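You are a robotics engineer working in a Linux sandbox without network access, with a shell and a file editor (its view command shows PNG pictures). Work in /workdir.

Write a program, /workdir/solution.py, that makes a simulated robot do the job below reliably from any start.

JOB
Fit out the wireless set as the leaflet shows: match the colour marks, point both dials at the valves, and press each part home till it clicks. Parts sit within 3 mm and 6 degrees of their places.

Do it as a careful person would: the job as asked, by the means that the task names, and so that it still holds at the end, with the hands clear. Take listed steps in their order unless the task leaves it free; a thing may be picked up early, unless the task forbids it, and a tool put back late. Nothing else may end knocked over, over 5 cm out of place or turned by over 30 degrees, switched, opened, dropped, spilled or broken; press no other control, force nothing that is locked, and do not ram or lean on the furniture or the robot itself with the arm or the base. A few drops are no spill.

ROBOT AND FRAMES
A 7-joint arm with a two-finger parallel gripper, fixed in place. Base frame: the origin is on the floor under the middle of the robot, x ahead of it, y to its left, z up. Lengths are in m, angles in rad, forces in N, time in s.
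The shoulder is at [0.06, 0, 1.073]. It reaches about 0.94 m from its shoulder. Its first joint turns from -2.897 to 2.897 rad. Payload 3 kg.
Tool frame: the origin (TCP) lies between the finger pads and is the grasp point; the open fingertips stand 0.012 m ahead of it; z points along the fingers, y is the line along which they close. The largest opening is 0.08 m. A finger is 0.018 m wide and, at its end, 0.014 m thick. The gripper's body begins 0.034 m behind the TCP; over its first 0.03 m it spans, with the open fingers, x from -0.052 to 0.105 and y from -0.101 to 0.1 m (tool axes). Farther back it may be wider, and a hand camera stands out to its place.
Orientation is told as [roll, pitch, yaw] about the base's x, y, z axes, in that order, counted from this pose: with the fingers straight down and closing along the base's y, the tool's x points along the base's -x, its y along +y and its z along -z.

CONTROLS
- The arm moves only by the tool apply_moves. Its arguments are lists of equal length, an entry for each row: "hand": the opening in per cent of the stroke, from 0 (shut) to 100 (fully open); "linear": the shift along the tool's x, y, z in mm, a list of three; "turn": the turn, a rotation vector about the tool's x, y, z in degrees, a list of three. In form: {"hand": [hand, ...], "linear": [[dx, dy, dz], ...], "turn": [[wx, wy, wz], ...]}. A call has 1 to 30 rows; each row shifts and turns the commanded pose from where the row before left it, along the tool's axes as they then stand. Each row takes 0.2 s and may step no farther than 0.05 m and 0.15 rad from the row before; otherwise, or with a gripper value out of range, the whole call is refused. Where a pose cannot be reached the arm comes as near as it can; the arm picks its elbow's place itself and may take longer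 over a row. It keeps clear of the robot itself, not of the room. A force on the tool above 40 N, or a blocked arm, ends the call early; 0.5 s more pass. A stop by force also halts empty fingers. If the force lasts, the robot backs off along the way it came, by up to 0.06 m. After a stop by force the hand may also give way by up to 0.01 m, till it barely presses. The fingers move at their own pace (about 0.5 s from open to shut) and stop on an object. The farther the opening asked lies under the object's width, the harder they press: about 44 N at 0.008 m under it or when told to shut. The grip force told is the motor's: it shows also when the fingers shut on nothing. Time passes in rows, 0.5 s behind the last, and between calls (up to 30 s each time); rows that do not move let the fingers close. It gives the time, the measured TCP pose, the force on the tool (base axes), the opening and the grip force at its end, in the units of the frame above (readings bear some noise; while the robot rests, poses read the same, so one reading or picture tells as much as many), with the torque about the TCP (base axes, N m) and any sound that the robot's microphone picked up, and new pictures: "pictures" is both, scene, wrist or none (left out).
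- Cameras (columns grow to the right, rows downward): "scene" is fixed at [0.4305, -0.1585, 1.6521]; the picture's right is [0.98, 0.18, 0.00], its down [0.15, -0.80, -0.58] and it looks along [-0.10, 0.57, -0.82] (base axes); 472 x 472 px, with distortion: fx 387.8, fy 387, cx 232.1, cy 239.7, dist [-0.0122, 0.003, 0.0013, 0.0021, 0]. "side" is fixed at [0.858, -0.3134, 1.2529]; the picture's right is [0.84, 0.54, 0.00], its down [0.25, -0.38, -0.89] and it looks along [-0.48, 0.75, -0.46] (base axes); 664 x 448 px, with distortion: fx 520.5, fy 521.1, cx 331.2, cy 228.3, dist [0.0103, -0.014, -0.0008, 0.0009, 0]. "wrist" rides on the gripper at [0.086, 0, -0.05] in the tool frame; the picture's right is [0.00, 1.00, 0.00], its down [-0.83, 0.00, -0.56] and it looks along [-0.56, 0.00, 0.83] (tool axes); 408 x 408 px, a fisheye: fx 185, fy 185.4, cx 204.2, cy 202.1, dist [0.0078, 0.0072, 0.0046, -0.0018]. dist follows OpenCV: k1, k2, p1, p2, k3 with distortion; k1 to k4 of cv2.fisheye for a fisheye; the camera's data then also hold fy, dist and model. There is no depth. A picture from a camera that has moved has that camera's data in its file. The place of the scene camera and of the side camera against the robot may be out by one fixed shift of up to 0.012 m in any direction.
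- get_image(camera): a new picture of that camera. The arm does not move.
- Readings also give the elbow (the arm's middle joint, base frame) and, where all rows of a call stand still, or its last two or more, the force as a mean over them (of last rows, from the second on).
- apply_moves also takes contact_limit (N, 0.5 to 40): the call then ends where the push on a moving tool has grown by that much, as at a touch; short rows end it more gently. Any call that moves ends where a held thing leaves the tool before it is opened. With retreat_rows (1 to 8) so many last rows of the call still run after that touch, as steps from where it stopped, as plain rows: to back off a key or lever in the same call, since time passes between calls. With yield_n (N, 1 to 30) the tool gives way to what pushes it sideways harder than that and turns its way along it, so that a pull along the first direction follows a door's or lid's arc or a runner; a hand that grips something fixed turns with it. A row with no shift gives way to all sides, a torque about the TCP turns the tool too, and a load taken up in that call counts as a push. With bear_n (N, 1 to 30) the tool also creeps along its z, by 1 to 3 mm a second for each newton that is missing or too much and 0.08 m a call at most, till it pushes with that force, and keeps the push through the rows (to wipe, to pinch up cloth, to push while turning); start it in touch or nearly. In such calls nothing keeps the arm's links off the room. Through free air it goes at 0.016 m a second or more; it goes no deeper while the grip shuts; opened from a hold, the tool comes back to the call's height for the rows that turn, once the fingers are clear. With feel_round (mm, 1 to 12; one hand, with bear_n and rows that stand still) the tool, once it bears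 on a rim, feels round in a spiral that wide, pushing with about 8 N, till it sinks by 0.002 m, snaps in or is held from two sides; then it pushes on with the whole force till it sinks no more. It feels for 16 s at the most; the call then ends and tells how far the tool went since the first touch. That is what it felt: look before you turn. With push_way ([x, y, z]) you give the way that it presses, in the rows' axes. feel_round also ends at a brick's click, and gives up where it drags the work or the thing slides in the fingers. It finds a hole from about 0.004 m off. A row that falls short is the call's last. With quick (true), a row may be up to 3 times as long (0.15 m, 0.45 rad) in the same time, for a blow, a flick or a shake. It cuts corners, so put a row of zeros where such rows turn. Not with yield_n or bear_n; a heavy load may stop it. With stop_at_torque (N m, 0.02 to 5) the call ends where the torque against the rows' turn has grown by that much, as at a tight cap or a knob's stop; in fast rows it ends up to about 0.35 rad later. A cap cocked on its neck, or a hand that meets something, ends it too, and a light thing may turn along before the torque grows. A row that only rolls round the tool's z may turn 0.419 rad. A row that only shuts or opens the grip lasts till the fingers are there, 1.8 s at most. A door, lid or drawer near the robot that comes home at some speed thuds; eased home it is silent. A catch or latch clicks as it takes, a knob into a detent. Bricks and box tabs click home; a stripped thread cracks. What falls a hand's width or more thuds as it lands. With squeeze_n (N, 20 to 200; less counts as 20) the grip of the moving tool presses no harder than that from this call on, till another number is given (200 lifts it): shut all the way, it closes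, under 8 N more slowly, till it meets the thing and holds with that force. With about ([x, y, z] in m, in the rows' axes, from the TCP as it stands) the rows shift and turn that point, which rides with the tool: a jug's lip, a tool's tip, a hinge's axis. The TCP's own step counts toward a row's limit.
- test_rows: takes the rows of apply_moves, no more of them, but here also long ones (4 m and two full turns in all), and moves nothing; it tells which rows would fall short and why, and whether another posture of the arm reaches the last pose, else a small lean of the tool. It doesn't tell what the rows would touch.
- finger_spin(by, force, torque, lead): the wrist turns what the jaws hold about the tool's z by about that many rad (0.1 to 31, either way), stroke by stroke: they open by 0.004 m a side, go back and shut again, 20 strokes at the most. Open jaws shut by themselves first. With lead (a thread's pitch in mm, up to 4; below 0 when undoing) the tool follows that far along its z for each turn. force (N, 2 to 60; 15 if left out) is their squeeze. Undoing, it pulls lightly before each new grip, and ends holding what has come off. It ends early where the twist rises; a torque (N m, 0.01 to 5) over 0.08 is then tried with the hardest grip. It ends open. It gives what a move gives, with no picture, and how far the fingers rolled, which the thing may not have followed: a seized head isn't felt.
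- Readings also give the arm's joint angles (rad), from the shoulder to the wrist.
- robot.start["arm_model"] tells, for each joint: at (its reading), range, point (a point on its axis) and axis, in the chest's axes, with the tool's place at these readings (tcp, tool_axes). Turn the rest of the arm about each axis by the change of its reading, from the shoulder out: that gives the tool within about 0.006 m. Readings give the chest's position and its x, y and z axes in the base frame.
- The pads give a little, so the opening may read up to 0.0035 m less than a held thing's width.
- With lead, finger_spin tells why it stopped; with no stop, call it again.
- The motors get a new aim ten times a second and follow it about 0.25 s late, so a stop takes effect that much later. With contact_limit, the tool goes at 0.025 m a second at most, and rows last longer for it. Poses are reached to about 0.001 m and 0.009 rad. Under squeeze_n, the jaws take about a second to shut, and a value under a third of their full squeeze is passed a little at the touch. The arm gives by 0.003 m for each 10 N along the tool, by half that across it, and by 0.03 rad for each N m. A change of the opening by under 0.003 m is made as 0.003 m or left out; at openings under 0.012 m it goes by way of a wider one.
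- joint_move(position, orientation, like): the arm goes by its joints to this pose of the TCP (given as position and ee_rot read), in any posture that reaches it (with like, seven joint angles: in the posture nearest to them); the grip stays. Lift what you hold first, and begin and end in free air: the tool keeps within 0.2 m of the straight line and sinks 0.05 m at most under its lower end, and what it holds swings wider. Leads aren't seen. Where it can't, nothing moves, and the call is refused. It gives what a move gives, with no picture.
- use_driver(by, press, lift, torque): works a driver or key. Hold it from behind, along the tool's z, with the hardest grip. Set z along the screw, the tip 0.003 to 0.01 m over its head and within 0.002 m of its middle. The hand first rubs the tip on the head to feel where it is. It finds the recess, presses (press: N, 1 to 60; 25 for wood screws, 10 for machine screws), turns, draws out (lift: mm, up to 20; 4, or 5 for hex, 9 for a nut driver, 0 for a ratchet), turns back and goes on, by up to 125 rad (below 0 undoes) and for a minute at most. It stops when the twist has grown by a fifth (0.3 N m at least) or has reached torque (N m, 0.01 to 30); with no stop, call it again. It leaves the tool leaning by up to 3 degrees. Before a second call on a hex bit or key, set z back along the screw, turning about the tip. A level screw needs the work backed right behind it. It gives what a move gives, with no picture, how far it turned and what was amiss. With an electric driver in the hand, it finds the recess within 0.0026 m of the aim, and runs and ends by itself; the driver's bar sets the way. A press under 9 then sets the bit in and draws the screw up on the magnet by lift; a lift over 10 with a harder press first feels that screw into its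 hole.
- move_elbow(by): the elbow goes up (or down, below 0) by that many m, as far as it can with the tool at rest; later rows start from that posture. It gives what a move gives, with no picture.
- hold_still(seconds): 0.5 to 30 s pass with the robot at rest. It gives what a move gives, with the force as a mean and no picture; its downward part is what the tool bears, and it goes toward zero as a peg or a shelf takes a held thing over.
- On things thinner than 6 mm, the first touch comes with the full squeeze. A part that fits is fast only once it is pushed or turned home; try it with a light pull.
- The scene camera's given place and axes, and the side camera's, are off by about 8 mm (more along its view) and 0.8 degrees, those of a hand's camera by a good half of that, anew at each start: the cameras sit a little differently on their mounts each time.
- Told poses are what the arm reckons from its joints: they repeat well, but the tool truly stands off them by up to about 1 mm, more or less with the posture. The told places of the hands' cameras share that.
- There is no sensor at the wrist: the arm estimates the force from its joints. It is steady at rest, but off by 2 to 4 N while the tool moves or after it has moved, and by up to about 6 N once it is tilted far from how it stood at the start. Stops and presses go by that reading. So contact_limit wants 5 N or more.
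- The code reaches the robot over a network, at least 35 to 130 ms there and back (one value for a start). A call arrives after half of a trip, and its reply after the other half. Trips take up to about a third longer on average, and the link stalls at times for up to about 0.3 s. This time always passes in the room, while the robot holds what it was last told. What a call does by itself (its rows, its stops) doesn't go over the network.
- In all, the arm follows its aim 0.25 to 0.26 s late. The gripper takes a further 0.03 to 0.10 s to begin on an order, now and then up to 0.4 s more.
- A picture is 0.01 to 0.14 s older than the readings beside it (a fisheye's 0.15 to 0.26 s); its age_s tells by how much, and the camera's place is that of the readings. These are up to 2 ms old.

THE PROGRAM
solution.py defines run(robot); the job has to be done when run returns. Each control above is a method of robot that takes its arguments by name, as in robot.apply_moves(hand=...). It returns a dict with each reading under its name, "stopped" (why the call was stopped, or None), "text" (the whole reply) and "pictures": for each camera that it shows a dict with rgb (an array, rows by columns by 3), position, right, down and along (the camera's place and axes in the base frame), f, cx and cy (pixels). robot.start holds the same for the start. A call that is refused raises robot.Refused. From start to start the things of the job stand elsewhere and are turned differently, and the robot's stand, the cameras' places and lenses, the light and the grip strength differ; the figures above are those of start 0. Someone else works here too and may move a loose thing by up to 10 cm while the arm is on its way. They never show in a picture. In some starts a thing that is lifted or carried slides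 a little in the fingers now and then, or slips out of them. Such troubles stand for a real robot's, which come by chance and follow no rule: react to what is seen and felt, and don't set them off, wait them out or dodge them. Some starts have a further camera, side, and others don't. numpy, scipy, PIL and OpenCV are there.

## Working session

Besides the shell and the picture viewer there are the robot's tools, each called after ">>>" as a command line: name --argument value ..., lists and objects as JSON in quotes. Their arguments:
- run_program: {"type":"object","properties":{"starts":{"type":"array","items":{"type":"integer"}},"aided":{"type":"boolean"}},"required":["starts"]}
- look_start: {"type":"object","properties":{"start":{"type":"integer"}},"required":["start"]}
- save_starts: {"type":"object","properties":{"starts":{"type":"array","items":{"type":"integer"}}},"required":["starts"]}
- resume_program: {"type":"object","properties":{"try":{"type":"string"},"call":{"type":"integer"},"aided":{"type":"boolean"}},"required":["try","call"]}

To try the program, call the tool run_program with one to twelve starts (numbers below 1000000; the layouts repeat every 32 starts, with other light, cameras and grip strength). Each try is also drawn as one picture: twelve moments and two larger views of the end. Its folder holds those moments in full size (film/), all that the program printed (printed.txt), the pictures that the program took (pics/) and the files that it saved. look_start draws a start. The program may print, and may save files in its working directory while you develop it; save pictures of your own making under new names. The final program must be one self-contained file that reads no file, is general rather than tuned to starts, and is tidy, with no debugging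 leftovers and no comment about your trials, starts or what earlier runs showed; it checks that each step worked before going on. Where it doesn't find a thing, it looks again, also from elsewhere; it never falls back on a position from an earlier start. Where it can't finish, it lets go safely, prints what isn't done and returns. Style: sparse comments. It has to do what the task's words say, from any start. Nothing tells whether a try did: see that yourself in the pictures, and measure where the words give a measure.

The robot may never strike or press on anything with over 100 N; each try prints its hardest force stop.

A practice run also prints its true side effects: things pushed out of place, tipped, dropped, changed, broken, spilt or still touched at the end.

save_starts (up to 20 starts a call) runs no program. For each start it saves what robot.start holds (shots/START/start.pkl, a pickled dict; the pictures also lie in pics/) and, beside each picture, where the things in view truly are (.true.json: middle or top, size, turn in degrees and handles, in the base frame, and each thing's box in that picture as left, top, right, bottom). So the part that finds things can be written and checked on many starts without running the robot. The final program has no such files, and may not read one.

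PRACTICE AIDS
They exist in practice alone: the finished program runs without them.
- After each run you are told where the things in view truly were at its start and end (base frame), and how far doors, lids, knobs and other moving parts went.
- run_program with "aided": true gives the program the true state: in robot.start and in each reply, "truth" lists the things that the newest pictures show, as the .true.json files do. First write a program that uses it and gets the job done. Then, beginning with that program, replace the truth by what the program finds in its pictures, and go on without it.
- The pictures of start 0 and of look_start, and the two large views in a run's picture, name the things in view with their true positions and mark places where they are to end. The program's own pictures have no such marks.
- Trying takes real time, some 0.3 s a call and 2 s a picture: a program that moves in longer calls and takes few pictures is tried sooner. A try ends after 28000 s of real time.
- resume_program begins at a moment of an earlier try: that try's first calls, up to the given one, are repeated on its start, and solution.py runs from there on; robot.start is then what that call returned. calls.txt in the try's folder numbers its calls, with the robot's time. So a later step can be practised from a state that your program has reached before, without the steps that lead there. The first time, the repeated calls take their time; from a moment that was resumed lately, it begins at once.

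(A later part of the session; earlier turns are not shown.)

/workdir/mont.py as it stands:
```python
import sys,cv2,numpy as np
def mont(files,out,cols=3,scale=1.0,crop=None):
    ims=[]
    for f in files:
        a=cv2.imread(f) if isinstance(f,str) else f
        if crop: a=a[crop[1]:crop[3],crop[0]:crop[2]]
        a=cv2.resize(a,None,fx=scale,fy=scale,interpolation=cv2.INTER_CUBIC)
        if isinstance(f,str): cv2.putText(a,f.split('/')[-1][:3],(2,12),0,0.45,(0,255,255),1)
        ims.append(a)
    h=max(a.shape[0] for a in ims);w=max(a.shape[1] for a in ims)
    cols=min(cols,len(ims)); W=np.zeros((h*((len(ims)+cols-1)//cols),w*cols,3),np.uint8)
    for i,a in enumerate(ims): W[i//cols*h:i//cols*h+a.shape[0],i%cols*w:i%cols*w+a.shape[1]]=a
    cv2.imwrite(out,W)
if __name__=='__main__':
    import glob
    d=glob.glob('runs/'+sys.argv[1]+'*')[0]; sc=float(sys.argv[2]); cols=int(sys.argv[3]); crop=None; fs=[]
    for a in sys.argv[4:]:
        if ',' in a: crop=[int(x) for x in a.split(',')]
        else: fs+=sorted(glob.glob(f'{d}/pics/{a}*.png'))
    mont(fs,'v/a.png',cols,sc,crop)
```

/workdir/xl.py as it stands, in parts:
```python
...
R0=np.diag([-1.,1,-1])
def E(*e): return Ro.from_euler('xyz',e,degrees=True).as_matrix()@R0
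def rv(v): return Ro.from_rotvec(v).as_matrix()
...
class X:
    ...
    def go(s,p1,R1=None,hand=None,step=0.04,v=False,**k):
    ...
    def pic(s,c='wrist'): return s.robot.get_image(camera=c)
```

```bash
cd /workdir; cat runs/005*/printed.txt runs/006*/printed.txt | cut -c1-330
```

```text
1798439178.132919
go [0.3995 0.3604 0.8895] err [-0.5  0.4 -0.5] [-0.001  0.     0.   ] F [0.0, -0.3, 1.0] [0.05, -0.04, -0.13] w 0.0799 0.0 t 2.9 3.4 None []
[0.3998 0.36   0.8896] [0.0, 0.0, 0.0] 3.7
[0.3998 0.36   0.8897] [0.0, 0.0, 0.0] 4.5
[0.3998 0.36   0.8896] [0.0, 0.0, 0.0] 5.3
[0.3991 0.3592 0.8896] [0.0, 0.0, 0.0] 6.0
[0.3991 0.3591 0.8895] [0.0, 0.0, 0.0] 6.8
[0.3991 0.3591 0.8895] [0.0, 0.0, 0.0] 7.6
go [0.4494 0.3804 0.7525] err [-0.6  0.4 30.5] [-0.0019  0.0006 -0.    ] F [1.2, -1.9, 0.4] [0.12, 0.08, -0.07] w 0.0401 0.0 t 14.3 4.8 stopped in row 13: the force on the tool changed by as much as was asked; the commanded pose now lies on the row's line, as far along as the tool got ["stopped in row 13: the force on the tool c
TILT 0 0.012499999999999956 [1.515, 0.768, -0.672, 2.124, 0.922, 0.572, 2.011]
go [0.4504 0.3801 0.7643] err [ 0.4  0.1 39.3] [ 0.007  -0.0049  0.006 ] F [0.6, 0.1, -0.1] [0.06, 0.05, -0.1] w 0.0401 0.1 t 19.7 4.9 stopped in row 10: the force on the tool changed by as much as was asked; the commanded pose now lies on the row's line, as far along as the tool got ["stopped in row 10: the force on the tool ch
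TILT 20 0.02429999999999999 [1.857, 1.255, -1.147, 1.89, 1.033, 1.222, 2.068]
go [0.4525 0.3862 0.7928] err [ 2.5  6.2 67.8] [ 0.0721 -0.0322  0.0086] F [-0.6, -0.8, -0.1] [0.13, 0.13, -0.06] w 0.0401 0.0 t 22.9 2.1 stopped in row 2: the force on the tool changed by as much as was asked; the commanded pose now lies on the row's line, as far along as the tool got ["stopped in row 2: the force on the tool c
TILT 40 0.05279999999999996 [1.866, 1.658, -1.452, 1.625, 1.115, 1.749, 2.058]
go [0.4519 0.3846 0.8109] err [ 1.9  4.6 80.9] [ 0.0864 -0.0275  0.0049] F [-0.1, -0.6, 1.7] [0.23, -0.09, 0.04] w 0.0401 0.0 t 26.9 2.6 stopped in row 3: the force on the tool changed by as much as was asked; the commanded pose now lies on the row's line, as far along as the tool got ['stops so far: 1, the hardest at 40 N', "st
TILT 50 0.07089999999999996 [1.798, 1.672, -1.478, 1.484, 0.993, 1.887, 2.075]
go [0.4509 0.3833 0.8293] err [ 0.9  3.3 89.3] [ 0.0867 -0.0286  0.0089] F [-0.9, -2.0, 0.7] [0.18, 0.11, -0.14] w 0.0401 0.0 t 30.0 2.8 stopped in row 3: the force on the tool changed by as much as was asked; the commanded pose now lies on the row's line, as far along as the tool got ['stops so far: 2, the hardest at 40 N', "st
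TILT 60 0.08930000000000005 [1.724, 1.7, -1.508, 1.323, 0.876, 2.032, 2.072]
Traceback (most recent call last):
  File "solution.py", line 16, in run
    x.go(P+[0,0,h-0.03],R,contact_limit=5,step=0.003,v=True); print('TILT',tilt,x.p[2]-0.74, x.r['joint angles'])
    ~~~~^^^^^^^^^^^^^^^^^^^^^^^^^^^^^^^^^^^^^^^^^^^^^^^^^^^^
  File "/workdir/xl.py", line 23, in go
    s.r=s.robot.apply_moves(**rows(p,R,p1,R1,s.hand,step),**k)
        ~~~~~~~~~~~~~~~~~~~^^^^^^^^^^^^^^^^^^^^^^^^^^^^^^^^^^^
Refused: hand must be a list of 1 to 30 entries
1798439177.9864097
go [ 0.4004 -0.0305  0.8897] err [ 0.4 -0.5 -0.3] [0.003 0.002 0.002] F [0.3, 0.4, 1.3] [0.14, 0.22, -0.16] w 0.08 0.0 t 2.8 4.4 None []
go [ 0.4005 -0.0302  0.7521] err [ 0.5 -0.2 40.1] [ 0.0003  0.002  -0.002 ] F [-0.7, 0.3, 1.5] [0.14, 0.01, -0.21] w 0.04 0.0 t 8.5 4.6 stopped in row 12: the force on the tool changed by as much as was asked; the commanded pose now lies on the row's line, as far along as the tool got ["stopped in row 12: the force on the tool c
TILT 0 0.0121 [0.091, 0.344, -0.019, 2.793, 0.668, 0.01, -1.993]
go [ 0.4009 -0.0298  0.7545] err [ 0.9  0.2 39.5] [ 0.002  -0.0003  0.005 ] F [0.3, 0.7, 4.1] [0.07, 0.09, -0.18] w 0.0401 0.2 t 13.7 4.3 stopped in row 12: the force on the tool changed by as much as was asked; the commanded pose now lies on the row's line, as far along as the tool got ["stopped in row 12: the force on the tool
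TILT -20 0.014499999999999957 [0.949, 0.492, -0.756, 2.796, 0.089, 0.113, -1.262]
go [ 0.3995 -0.0296  0.7551] err [-0.5  0.4 30.1] [-0.0001  0.0018  0.002 ] F [1.4, 0.6, 2.9] [0.12, 0.12, -0.06] w 0.04 0.0 t 19.1 5.3 stopped in row 15: the force on the tool passed its limit at 40 N (the readings are from after the stop); the commanded pose is now the measured one ['stops so far: 1, the hardest at 40 N', 'sto
TILT -30 0.015100000000000002 [1.183, 0.616, -0.881, 2.758, 0.04, 0.236, -1.107]
go [ 0.4    -0.0287  0.7553] err [ 0.   1.3 15.3] [-0.0016  0.0018 -0.0013] F [1.6, -1.2, 3.2] [0.21, 0.14, -0.07] w 0.04 0.1 t 25.8 6.4 stopped in row 21: the force on the tool changed by as much as was asked; the commanded pose now lies on the row's line, as far along as the tool got ['stops so far: 1, the hardest at 40 N', "s
TILT -40 0.01529999999999998 [1.316, 0.737, -0.92, 2.698, -0.002, 0.377, -0.981]
go [ 0.3994 -0.0312  0.7602] err [-0.6 -1.2  0.2] [-0.0036 -0.0013  0.0003] F [2.1, -0.9, 3.2] [0.31, 0.13, -0.07] w 0.04 0.0 t 33.0 6.9 None ['stops so far: 1, the hardest at 40 N']
TILT -50 0.020199999999999996 [1.415, 0.845, -0.937, 2.642, -0.038, 0.527, -0.892]
go [ 0.4004 -0.0309  0.7757] err [ 0.4 -0.9  0.7] [-0.0063  0.0036 -0.0033] F [2.2, -1.0, 5.2] [0.5, 0.16, -0.23] w 0.04 0.0 t 40.2 7.4 None ['stops so far: 1, the hardest at 40 N']
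TILT -60 0.035699999999999954 [1.501, 0.935, -0.958, 2.58, -0.065, 0.705, -0.852]
64.78761625289917cat: 'runs/006*/printed.txt': No such file or directory
```

```bash
cd /workdir; cat >> xl.py <<'E'

class Arm:
    def __init__(s,start):
        m=start['arm_model']; s.q0=np.array(m['at']); s.lo,s.hi=np.array(m['range']).T
        A=np.array(start['chest axes']).T; c=np.array(start['chest position'])
        s.pt=np.array(m['point'])@A.T+c; ax=np.array(m['axis'])@A.T; s.ax=ax/np.linalg.norm(ax,axis=1)[:,None]
        s.p=A@m['tcp']+c; s.R=A@np.array(m['tool_axes']).T
        s.K=[np.cross(np.eye(3),a) for a in s.ax]
    def fk(s,q):
        R=np.eye(3);t=np.zeros(3);P=[];A=[]
        for i in range(7):
            P.append(R@s.pt[i]+t);A.append(R@s.ax[i]); d=q[i]-s.q0[i];K=s.K[i]
            Ri=np.eye(3)+np.sin(d)*K+(1-np.cos(d))*K@K
            t=t+R@(s.pt[i]-Ri@s.pt[i]);R=R@Ri
        return R@s.p+t,R@s.R,np.array(P),np.array(A)
    def ik(s,p,R,q,it=100):
        q=np.array(q,float)
        for i in range(it):
            p1,R1,P,A=s.fk(q); e=np.r_[p-p1,0.3*Ro.from_matrix(R@R1.T).as_rotvec()]
            J=np.r_[np.cross(A,p1-P).T,0.3*A.T]; Ji=J.T@np.linalg.inv(J@J.T+1e-4*np.eye(6))
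            z=np.zeros(7); z[2]=-0.2*q[2]
            dq=Ji@e+(np.eye(7)-Ji@J)@z*(i<it-20); dq*=min(1,0.3/max(1e-9,abs(dq).max()))
            q=np.clip(q+dq,s.lo+.05,s.hi-.05)
        return q,np.linalg.norm(e)
def eul(R): return Ro.from_matrix(R@R0).as_euler('xyz').tolist()
def jm(x,p,R,like=None):
    if not hasattr(x,'arm'): x.arm=Arm(x.robot.start)
    p=np.array(p,float); best=None
    for q7 in(-2.8,-0.8,1.2):
        q,e=x.arm.ik(p,R,[np.arctan2(p[1],p[0]),0.4,0,1.8,0,1.0,q7])
        c=e*1000+abs(q[2])+.1*abs(q[6]-x.r['joint angles'][6])
        if best is None or c<best[0]: best=c,q,e
    t=time.time();c=x.r['clock']
    x.r=x.robot.joint_move(position=p.tolist(),orientation=eul(R),like=best[1].tolist())
    print('jm',best[1].round(2),round(best[2],4),np.round(x.r['joint angles'],2),(x.p-p)*1000,round(x.r['clock']-c,1),round(time.time()-t,1),x.r['stopped'])
E
cat > solution.py <<'E'
import sys; sys.path.insert(0,'/workdir')
from xl import *
sys.stdout=open('log.txt','w',buffering=1)
def run(robot):
    x=X(robot); t0=time.time()
    def view(c,h,yaw,tilt=0):
        R=rv([0,0,np.radians(yaw)])@E(0,tilt,0)
        p=np.array([c[0],c[1],0.74+h])-R@[0.086,0,-0.05]
        if x.p[2]<0.93: x.go(x.p+[0,0,0.93-x.p[2]])
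        jm(x,[p[0],p[1],max(p[2],0.96)],R); x.go(p,R); x.go(p,R); x.pic()
    if abs(x.p[0]-0.5355)<0.002:
        for c,h,yaw,tilt in [((0.66,0.15),.22,-18,0),((0.66,0.15),.2,72,10),((0.70,0.12),.2,-108,10),((0.74,0.13),.22,150,10),((0.62,0.16),.25,-18,30),((0.70,0.25),.16,-18,10),((0.66,0.04),.16,-18,10),
              ((0.62,-0.08),.15,-18,10),((0.62,-0.08),.15,-108,10),((0.66,0.42),.22,-18,10),((0.66,0.42),.22,72,10),((0.55,-0.04),.12,0,15),((0.53,0.10),.10,0,15),((0.53,0.10),.10,-90,15),((0.44,0.134),.10,0,15),((0.494,0.475),.14,0,15),((0.494,0.475),.14,90,15),((0.76,-0.09),.13,0,10)]:
            view(c,h,yaw,tilt)
    else:
        P=np.array([0.36,-0.02,0.74]) if abs(x.p[0]-0.4103)<0.002 else np.array([0.45,0.15,0.74])
        if abs(x.p[0]-0.4103)<0.002:
          P=np.array([0.41,0.02,0.74])
          for tilt,h in [(55,0.025),(60,0.03),(65,0.03),(70,0.04),(80,0.055)]:
            R=rv([0,0,1.4])@E(0,tilt,0)
            if tilt==55: jm(x,P+[0,0,0.15],R)
            x.go(P+[0,0,h+0.02],R,hand=50);x.go(P+[0,0,h],R)
            x.go(P+[0,0,h-0.03],R,contact_limit=5,step=0.0011); print('TILT',tilt,x.p[2]-0.74, x.r['joint angles'],x.r['ft_force'],x.r['torque'],str(x.r['stopped'])[:70])
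            x.go(x.p+[0,0,0.03],R)
        else:
          P=np.array([0.42,0.03,0.74])
          for tilt,h in [(-25,0.025),(-30,0.03),(-35,0.04),(-45,0.06)]:
            R=rv([0,0,-1.3])@E(0,tilt,0)
            if tilt==-25: jm(x,P+[0,0,0.15],R)
            x.go(P+[0,0,h+0.02],R,hand=50);x.go(P+[0,0,h],R)
            x.go(P+[0,0,h-0.03],R,contact_limit=5,step=0.0011); print('TILT',tilt,x.p[2]-0.74, x.r['joint angles'],x.r['ft_force'],x.r['torque'],str(x.r['stopped'])[:70])
            x.go(x.p+[0,0,0.03],R)
        x.pic('side')
    print(time.time()-t0)
E
```

```text
(no output)
```

>>> run_program --starts '[4,9,13]'

```text
start 4: the program crashed; ended at 57 s after 46 calls; force stops 0; side effects: none; picture: runs/006_start4/film.png
truly, at the start (base frame, m): silver valve middle [0.494, 0.475, 0.758], turned 55.0 degrees; blue valve middle [0.712, 0.398, 0.791], turned -108.0 degrees; silver valve middle [0.732, 0.461, 0.791], turned -108.0 degrees; orange valve middle [0.752, 0.524, 0.791], turned -108.0 degrees; silver valve middle [0.653, 0.452, 0.791], turned -108.0 degrees; red coil middle [0.786, -0.075, 0.748], turned 85.0 degrees; yellow coil middle [0.551, -0.037, 0.748], turned 81.0 degrees; green coil middle [0.845, -0.184, 0.748], turned -139.0 degrees; crystal detector middle [0.533, 0.103, 0.748], turned 77.0 degrees; white link plug middle [0.441, 0.134, 0.748], turned 114.0 degrees; white link plug middle [0.466, -0.122, 0.748], turned 24.0 degrees; tuning dial middle [0.468, 0.249, 0.752], turned 144.0 degrees; tuning dial middle [0.572, 0.215, 0.752], turned -53.0 degrees; small cream knob middle [0.569, 0.313, 0.75], turned 21.0 degrees; small cream knob middle [0.518, -0.186, 0.75], turned -177.0 degrees; small cream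 knob middle [0.537, -0.099, 0.75], turned 33.0 degrees
truly, at the end (base frame, m): silver valve middle [0.494, 0.475, 0.758], turned 55.0 degrees; blue valve middle [0.712, 0.398, 0.791], turned -108.0 degrees; silver valve middle [0.732, 0.461, 0.791], turned -108.0 degrees; orange valve middle [0.752, 0.524, 0.791], turned -108.0 degrees; silver valve middle [0.653, 0.452, 0.791], turned -108.0 degrees; red coil middle [0.786, -0.075, 0.748], turned 85.0 degrees; yellow coil middle [0.551, -0.037, 0.748], turned 81.0 degrees; green coil middle [0.845, -0.184, 0.748], turned -139.0 degrees; crystal detector middle [0.533, 0.103, 0.748], turned 77.0 degrees; white link plug middle [0.441, 0.134, 0.748], turned 114.0 degrees; white link plug middle [0.466, -0.122, 0.748], turned 24.0 degrees; tuning dial middle [0.468, 0.249, 0.752], turned 144.0 degrees; tuning dial middle [0.572, 0.215, 0.752], turned -53.0 degrees; small cream knob middle [0.569, 0.313, 0.75], turned 21.0 degrees; small cream knob middle [0.518, -0.186, 0.75], turned -177.0 degrees; small cream knob middle [0.537, -0.099, 0.75], turned 33.0 degrees
Traceback (most recent call last):
  File "solution.py", line 14, in run
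    view(c,h,yaw,tilt)
    ~~~~^^^^^^^^^^^^^^
  File "solution.py", line 10, in view
    jm(x,[p[0],p[1],max(p[2],0.96)],R); x.go(p,R); x.go(p,R); x.pic()
    ~~^^^^^^^^^^^^^^^^^^^^^^^^^^^^^^^^
  File "/workdir/xl.py", line 67, in jm
    x.r=x.robot.joint_move(position=p.tolist(),orientation=eul(R),like=best[1].tolist())
        ~~~~~~~~~~~~~~~~~~^^^^^^^^^^^^^^^^^^^^^^^^^^^^^^^^^^^^^^^^^^^^^^^^^^^^^^^^^^^^^^
Refused: it found no way there; nothing moved

start 9: the program ran to its end; ended at 27 s after 22 calls; force stops 0; side effects: none; picture: runs/006_start9/film.png
truly, at the start (base frame, m): silver valve middle [0.552, 0.453, 0.791], turned -90.0 degrees; blue valve middle [0.822, 0.432, 0.758], turned 24.0 degrees; silver valve middle [0.624, 0.42, 0.791], turned -90.0 degrees; orange valve middle [0.699, 0.492, 0.758], turned -34.0 degrees; silver valve middle [0.552, 0.387, 0.791], turned -90.0 degrees; red coil middle [0.451, -0.203, 0.748], turned 15.0 degrees; yellow coil middle [0.796, -0.103, 0.748], turned -86.0 degrees; green coil middle [0.408, -0.091, 0.748], turned -43.0 degrees; crystal detector middle [0.501, -0.124, 0.748], turned -10.0 degrees; white link plug middle [0.643, -0.266, 0.748], turned -100.0 degrees; white link plug middle [0.709, -0.163, 0.748], turned 93.0 degrees; tuning dial middle [0.408, 0.289, 0.752], turned 94.0 degrees; tuning dial middle [0.522, 0.273, 0.752], turned 12.0 degrees; small cream knob middle [0.46, 0.148, 0.75], turned 161.0 degrees; small cream knob middle [0.434, -0.269, 0.75], turned 78.0 degrees; small cream knob middle [0.528, 0.159, 0.75], turned -142.0 degrees
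truly, at the end (base frame, m): silver valve middle [0.552, 0.453, 0.791], turned -90.0 degrees; blue valve middle [0.822, 0.432, 0.758], turned 24.0 degrees; silver valve middle [0.624, 0.42, 0.791], turned -90.0 degrees; orange valve middle [0.699, 0.492, 0.758], turned -34.0 degrees; silver valve middle [0.552, 0.387, 0.791], turned -90.0 degrees; red coil middle [0.451, -0.203, 0.748], turned 15.0 degrees; yellow coil middle [0.796, -0.103, 0.748], turned -86.0 degrees; green coil middle [0.408, -0.091, 0.748], turned -43.0 degrees; crystal detector middle [0.501, -0.124, 0.748], turned -10.0 degrees; white link plug middle [0.643, -0.266, 0.748], turned -100.0 degrees; white link plug middle [0.709, -0.163, 0.748], turned 93.0 degrees; tuning dial middle [0.408, 0.289, 0.752], turned 94.0 degrees; tuning dial middle [0.522, 0.273, 0.752], turned 12.0 degrees; small cream knob middle [0.46, 0.148, 0.75], turned 161.0 degrees; small cream knob middle [0.434, -0.269, 0.75], turned 78.0 degrees; small cream knob middle [0.528, 0.159, 0.75], turned -142.0 degrees

start 13: the program ran to its end; ended at 32 s after 18 calls; force stops 0; side effects: none; picture: runs/006_start13/film.png
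truly, at the start (base frame, m): silver valve middle [0.033, 0.729, 0.758], turned 88.0 degrees; blue valve middle [0.294, 0.837, 0.758], turned -99.0 degrees; silver valve middle [0.18, 0.774, 0.791], turned -45.0 degrees; orange valve middle [0.133, 0.82, 0.791], turned -45.0 degrees; silver valve middle [0.152, 0.699, 0.791], turned -45.0 degrees; red coil middle [0.645, 0.486, 0.748], turned 105.0 degrees; yellow coil middle [0.729, 0.429, 0.748], turned -143.0 degrees; green coil middle [0.534, 0.212, 0.748], turned 133.0 degrees; crystal detector middle [0.369, 0.444, 0.748], turned -130.0 degrees; white link plug middle [0.318, 0.319, 0.748], turned -51.0 degrees; white link plug middle [0.672, 0.302, 0.748], turned 118.0 degrees; tuning dial middle [0.084, 0.522, 0.752], turned -10.0 degrees; tuning dial middle [0.25, 0.564, 0.752], turned -25.0 degrees; small cream knob middle [0.313, 0.406, 0.75], turned 116.0 degrees; small cream knob middle [0.428, 0.415, 0.75], turned 6.0 degrees; small cream knob middle [0.146, 0.591, 0.75], turned 43.0 degrees
truly, at the end (base frame, m): silver valve middle [0.033, 0.729, 0.758], turned 88.0 degrees; blue valve middle [0.294, 0.837, 0.758], turned -99.0 degrees; silver valve middle [0.18, 0.774, 0.791], turned -45.0 degrees; orange valve middle [0.133, 0.82, 0.791], turned -45.0 degrees; silver valve middle [0.152, 0.699, 0.791], turned -45.0 degrees; red coil middle [0.645, 0.486, 0.748], turned 105.0 degrees; yellow coil middle [0.729, 0.429, 0.748], turned -143.0 degrees; green coil middle [0.534, 0.212, 0.748], turned 133.0 degrees; crystal detector middle [0.369, 0.444, 0.748], turned -130.0 degrees; white link plug middle [0.318, 0.319, 0.748], turned -51.0 degrees; white link plug middle [0.672, 0.302, 0.748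], turned 118.0 degrees; tuning dial middle [0.084, 0.522, 0.752], turned -10.0 degrees; tuning dial middle [0.25, 0.564, 0.752], turned -25.0 degrees; small cream knob middle [0.313, 0.406, 0.75], turned 116.0 degrees; small cream knob middle [0.428, 0.415, 0.75], turned 6.0 degrees; small cream knob middle [0.146, 0.591, 0.75], turned 43.0 degrees
```

```bash
cd /workdir; cat runs/006*/log.txt | cut -c1-250
```

```text
jm [-0.12 -0.18  0.31  2.82 -0.75  0.58  2.03] 0.0336 [-0.39 -0.2   0.6   2.83 -0.66  0.55  2.07] [ 0.4 -0.7  0.2] 3.8 5.9 None
TILT -25 0.015000000000000013 [-1.915, -0.59, 2.304, 2.779, -0.052, 0.031, 1.813] [0.8, -1.7, -0.2] [0.11, -0.04, 0.01] stopped in row 11: the force on the tool changed by as much as was ask
TILT -30 0.01529999999999998 [-1.763, -0.689, 2.274, 2.77, 0.162, 0.061, 1.733] [0.3, -1.8, -0.8] [-0.02, -0.12, -0.13] stopped in row 15: the force on the tool changed by as much as was ask
TILT -35 0.015100000000000002 [-1.649, -0.784, 2.246, 2.749, 0.248, 0.117, 1.733] [1.2, -1.4, -1.0] [-0.1, 0.0, -0.05] stopped in row 24: the force on the tool changed by as much as was ask
TILT -45 0.03249999999999997 [-1.414, -0.948, 2.164, 2.731, 0.368, 0.265, 1.74] [-0.5, -2.1, -0.9] [-0.11, -0.16, -0.07] stopped in row 26: the force on the tool changed by as much as was ask
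56.90934419631958
jm [ 0.18  0.55  0.    1.58 -0.    1.01  0.49] 0.0 [0.18 0.55 0.   1.58 0.   1.02 0.5 ] [-0.1909  0.3755 -0.2   ] 2.2 3.7 None
jm [ 0.38  0.52 -0.    1.61 -0.15  1.13 -0.81] 0.0 [ 0.35  0.52  0.03  1.61 -0.16  1.13 -0.8 ] [ 0.1113  0.3092 -0.1   ] 2.6 4.3 None
jm [ 0.04  0.31 -0.    1.98  0.23  0.81  1.78] 0.0 [ 0.06  0.3  -0.02  1.98  0.23  0.81  1.77] [ 0.1887 -0.6092  0.8   ] 4.3 6.8 None
jm [ 0.29  0.33 -0.    1.95 -0.19  0.74 -2.2 ] 0.0 [ 0.25  0.33  0.04  1.96 -0.21  0.74 -2.18] [-0.0725 -0.0055 -0.1   ] 6.2 8.1 None
jm [ 0.16  0.64 -0.    1.39  0.23  1.58  0.42] 0.0 [ 0.18  0.65 -0.02  1.38  0.24  1.59  0.41] [ 0.1435 -0.1104  0.2   ] 4.4 7.1 None
jm [0.28 0.9  0.   0.96 0.1  1.43 0.58] 0.0 [ 0.3   0.9  -0.04  0.95  0.13  1.44  0.56] [ 0.5092  0.1887 -0.3   ] 1.8 3.1 None
jm [0.01 0.59 0.   1.49 0.06 1.24 0.3 ] 0.0 [ 0.01  0.58 -0.    1.49  0.06  1.23  0.3 ] [0.4092 1.4887 0.2   ] 2.3 3.4 None
jm [-0.17  0.49 -0.    1.65  0.03  1.18  0.13] 0.0 [-0.17  0.48 -0.    1.65  0.03  1.18  0.14] [-0.2908 -0.6113  0.7   ] 1.2 1.5 None
jm [-0.32  0.17 -0.    2.16  0.24  0.83  1.41] 0.0 [-0.27  0.17 -0.04  2.16  0.25  0.83  1.41] [-0.4113 -0.0092  0.    ] 2.6 3.5 None
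jm [ 0.41  0.11  0.    2.55 -0.8   1.26 -0.41] 0.0 [ 0.42  0.11 -0.    2.55 -0.8   1.26 -0.42] [0.5 0.  0.1] 2.5 4.5 None
TILT 55 0.016199999999999992 [0.405, 0.513, -0.026, 2.436, -0.911, 1.054, -0.192] [3.0, -1.3, 4.1] [0.34, 0.19, -0.29] stopped in row 10: the force on the tool changed by as much as was ask
TILT 60 0.02210000000000001 [0.435, 0.539, -0.021, 2.407, -0.901, 1.15, -0.188] [2.6, -1.6, 4.5] [0.29, 0.06, -0.32] stopped in row 10: the force on the tool changed by as much as was ask
TILT 65 0.027900000000000036 [0.463, 0.574, -0.019, 2.365, -0.887, 1.248, -0.182] [3.2, -2.3, 3.6] [0.28, 0.19, -0.2] stopped in row 5: the force on the tool changed by as much as was aske
TILT 70 0.033399999999999985 [0.49, 0.611, -0.021, 2.327, -0.876, 1.34, -0.173] [2.8, -1.4, 5.6] [0.5, 0.19, -0.29] stopped in row 9: the force on the tool changed by as much as was aske
TILT 80 0.04280000000000006 [0.539, 0.686, -0.026, 2.253, -0.857, 1.508, -0.168] [3.4, -2.7, 4.9] [0.34, 0.13, -0.37] stopped in row 13: the force on the tool changed by as much as was ask
48.12844109535217
```

```bash
cd /workdir; cat > cam0.py <<'E'
import numpy as np, json, cv2, glob
from scipy.spatial.transform import Rotation as Ro
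np.set_printoptions(precision=4,suppress=True,linewidth=150)
class Cam:
    def __init__(s,f,cal=None):
        d=json.load(open(f.replace('.png','.json'))); s.d=d; s.im=cv2.imread(f); s.name=f
        s.p0=np.array(d['position']); R=np.array([d['right'],d['down'],d['along']]).T; u,_,v=np.linalg.svd(R); s.R0=u@v
        s.set(np.zeros(6) if cal is None else cal)
    def set(s,c): s.p=s.p0+s.R0@c[:3]; s.R=s.R0@Ro.from_rotvec(c[3:]).as_matrix()
    def proj(s,P):
        d=s.d; X=(np.asarray(P)-s.p)@s.R; k=d['dist']
        if d['model']=='fisheye':
            r=np.hypot(X[...,0],X[...,1])+1e-12; t=np.arctan2(r,X[...,2]); t2=t*t
            g=t*(1+t2*(k[0]+t2*(k[1]+t2*(k[2]+t2*k[3]))))/r; a,b=X[...,0]*g,X[...,1]*g
        else:
            z=np.maximum(X[...,2],1e-3);x,y=X[...,0]/z,X[...,1]/z; r2=x*x+y*y; g=1+k[0]*r2+k[1]*r2*r2
            a=x*g+2*k[2]*x*y+k[3]*(r2+2*x*x); b=y*g+k[2]*(r2+2*y*y)+2*k[3]*x*y
        return np.stack([a*d['f']+d['cx'],b*d['fy']+d['cy']],-1)
    def ray(s,uv):
        d=s.d;k=d['dist']; uv=np.asarray(uv,float); a=(uv[...,0]-d['cx'])/d['f'];b=(uv[...,1]-d['cy'])/d['fy']
        if d['model']=='fisheye':
            r=np.hypot(a,b)+1e-12;t=r.copy()
            for i in range(6): t2=t*t;t=r/(1+t2*(k[0]+t2*(k[1]+t2*(k[2]+t2*k[3]))))
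            X=np.stack([a/r*np.sin(t),b/r*np.sin(t),np.cos(t)],-1)
        else:
            u=cv2.undistortPoints(np.stack([a,b],-1).reshape(-1,1,2),np.eye(3),np.array(k,float)).reshape(uv.shape); X=np.concatenate([u,np.ones(u.shape[:-1]+(1,))],-1); X/=np.linalg.norm(X,axis=-1)[...,None]
        return X@s.R.T
    def hit(s,uv,z):
        r=s.ray(uv); return s.p+r*((z-s.p[2])/r[...,2])[...,None]
    def rect(s,o,ex,ey,xr,yr,res):
        xs=np.arange(xr[0],xr[1],res);ys=np.arange(yr[1],yr[0],-res)
        P=np.asarray(o)+xs[None,:,None]*np.asarray(ex)+ys[:,None,None]*np.asarray(ey)
        uv=s.proj(P).astype(np.float32); return cv2.remap(s.im,uv[...,0],uv[...,1],cv2.INTER_CUBIC),P
E
cat > ba.py <<'E'
from cam0 import *
from scipy.optimize import least_squares
import sys,pickle
fs=sorted(glob.glob('runs/006_start4/pics/*wrist.png'))[1:]+sorted(glob.glob('runs/004_start4/pics/*wrist.png'))[1:]
C=[Cam(f) for f in fs]; sift=cv2.SIFT_create(contrastThreshold=0.03); F=[]
for c in C:
    im,P=c.rect([0.65,0.15,0.772],[0,-1,0],[1,0,0],(-.45,.45),(-.25,.25),0.001)
    uv=c.proj(P); m=((np.hypot(uv[...,0]-204,uv[...,1]-202)<195)&(uv[...,1]<262)).astype(np.uint8)
    k,d=sift.detectAndCompute(im,m); xy=np.array([a.pt for a in k]); 
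    W=np.array([0.65,0.15,0.772])+(-.45+xy[:,:1]*.001)*[0,-1,0]+(.25-xy[:,1:]*.001)*[1,0,0]
    F.append((W,c.proj(W),d,np.array([a.size for a in k])))
M=[]
for i in range(len(C)):
    for j in range(i):
        D=np.linalg.norm(F[i][2][:,None]-F[j][2][None],axis=2); D[np.linalg.norm(F[i][0][:,None]-F[j][0][None],axis=2)>0.02]=1e9
        for a in range(len(D)):
            b=D[a].argmin()
            if D[a,b]<200 and D[:,b].argmin()==a and F[i][3][a]<12: M.append((i,j,*F[i][1][a],*F[j][1][b]))
M=np.array(M);print(len(M))
def res(c):
    for k in C:k.set(c)
    r1=np.zeros((len(M),3));r2=r1.copy();b=r1.copy()
    for i,k in enumerate(C):
        m=M[:,0]==i; r1[m]=k.ray(M[m,2:4]); b[m]+=k.p
        m=M[:,1]==i; r2[m]=k.ray(M[m,4:6]); b[m]-=k.p
    n=np.cross(r1,r2); return (n*b).sum(1)/np.linalg.norm(n,axis=1)*1000
c=np.zeros(6)
for f in(2,.7,.3): c=least_squares(res,c,loss='cauchy',f_scale=f,x_scale=0.01).x; print(c,np.median(abs(res(c))))
np.save('cal4.npy',c)
E
python3 ba.py; python3 -c "
from cam0 import *
from mont import mont
c=np.load('cal4.npy'); fs=sorted(glob.glob('runs/006_start4/pics/*wrist.png'))[1:]
a=np.radians(-18); ey=np.array([np.cos(a),np.sin(a),0]); ex=np.array([ey[1],-ey[0],0])
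ims=[Cam(f,c).rect([0.72,0.15,0.772],ex,ey,(-.18,.18),(-.13,.13),0.0005)[0] for f in fs[:4]]
mont(ims,'v/a.png',2)
"
```

```text
3238
[ 0.0001 -0.0014  0.0134 -0.007   0.0019  0.0014] 0.4776995203695501
[ 0.0001 -0.0015  0.0138 -0.0069  0.0015  0.0017] 0.47235834546948996
[ 0.0001 -0.0015  0.0138 -0.0069  0.0014  0.0018] 0.46860482156042504
```

View /workdir/v/a.png

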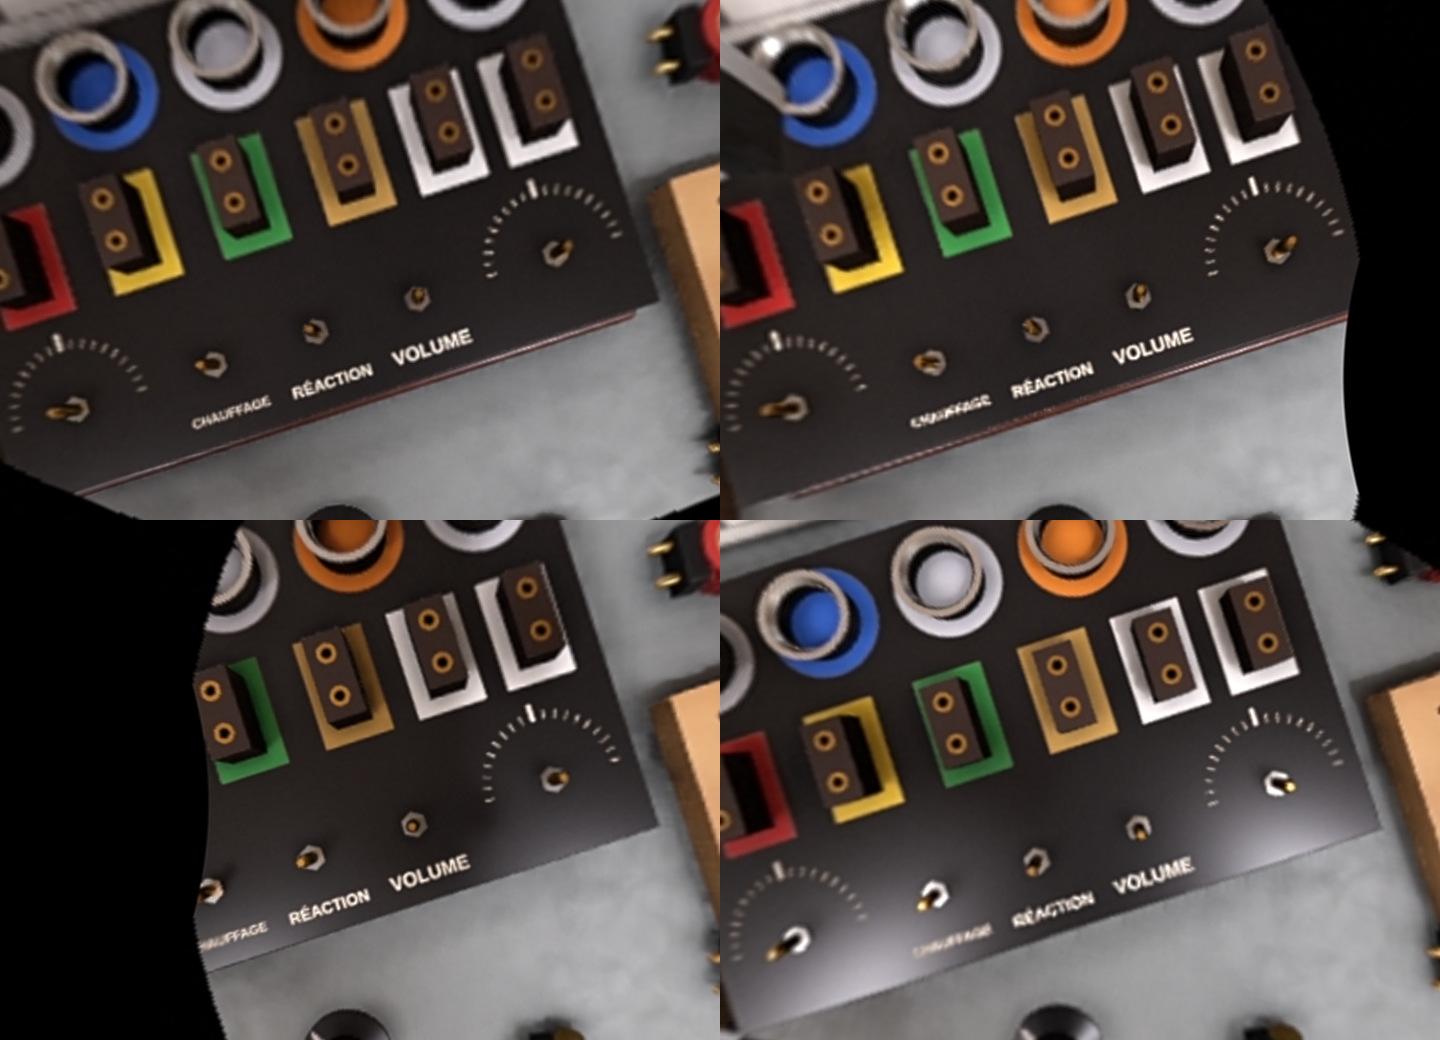

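```bash
cd /workdir; cat >> cam0.py <<'E'
def grid(im,xr,yr,res,step=0.01):
    im=im.copy()
    for k in range(int(np.ceil(xr[0]/step)),int(xr[1]/step)+1):
        u=int(round((k*step-xr[0])/res)); cv2.line(im,(u,0),(u,6),(0,255,255),1)
        if k%2==0: cv2.putText(im,str(round(k*step*1000)),(u-10,18),0,0.33,(0,255,255),1)
        for j in range(int(np.ceil(yr[0]/step)),int(yr[1]/step)+1):
            v=int(round((yr[1]-j*step)/res)); cv2.circle(im,(u,v),0,(255,255,0),1)
    for j in range(int(np.ceil(yr[0]/step)),int(yr[1]/step)+1):
        v=int(round((yr[1]-j*step)/res))
        if j%2==0: cv2.putText(im,str(round(j*step*1000)),(0,v+4),0,0.33,(0,255,255),1)
    return im
E
sed -i 's|return (n\*b).sum(1)/np.linalg.norm(n,axis=1)\*1000|n/=np.linalg.norm(n,axis=1)[:,None]; s=np.linalg.norm(b,axis=1)/np.maximum(np.linalg.norm(r1-r2,axis=1),.05); return (n*b).sum(1)/s*185*(np.linalg.norm(r1-r2,axis=1)>0)|' ba.py; python3 ba.py;  python3 -c "
from cam0 import *
from mont import mont
c=np.load('cal4.npy'); fs=sorted(glob.glob('runs/006_start4/pics/*wrist.png'))[1:]
a=0; ey=np.array([np.cos(a),np.sin(a),0]); ex=np.array([ey[1],-ey[0],0])
xr,yr=(-.2,.2),(-.11,.14)
ims=[grid(Cam(f,c).rect([0.72,0.17,0.772],ex,ey,xr,yr,0.00033333)[0],xr,yr,.00033333) for f in (fs[0],fs[3])]
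mont(ims,'v/a.png',1)
"
```

```text
3238
[ 0.0001 -0.001   0.0133 -0.0048  0.0017  0.0012] 0.33970187686577485
[ 0.0001 -0.0015  0.0138 -0.0064  0.0013  0.0016] 0.30562010637201065
[ 0.0001 -0.0016  0.0139 -0.0066  0.0012  0.0018] 0.3045402486849892
```

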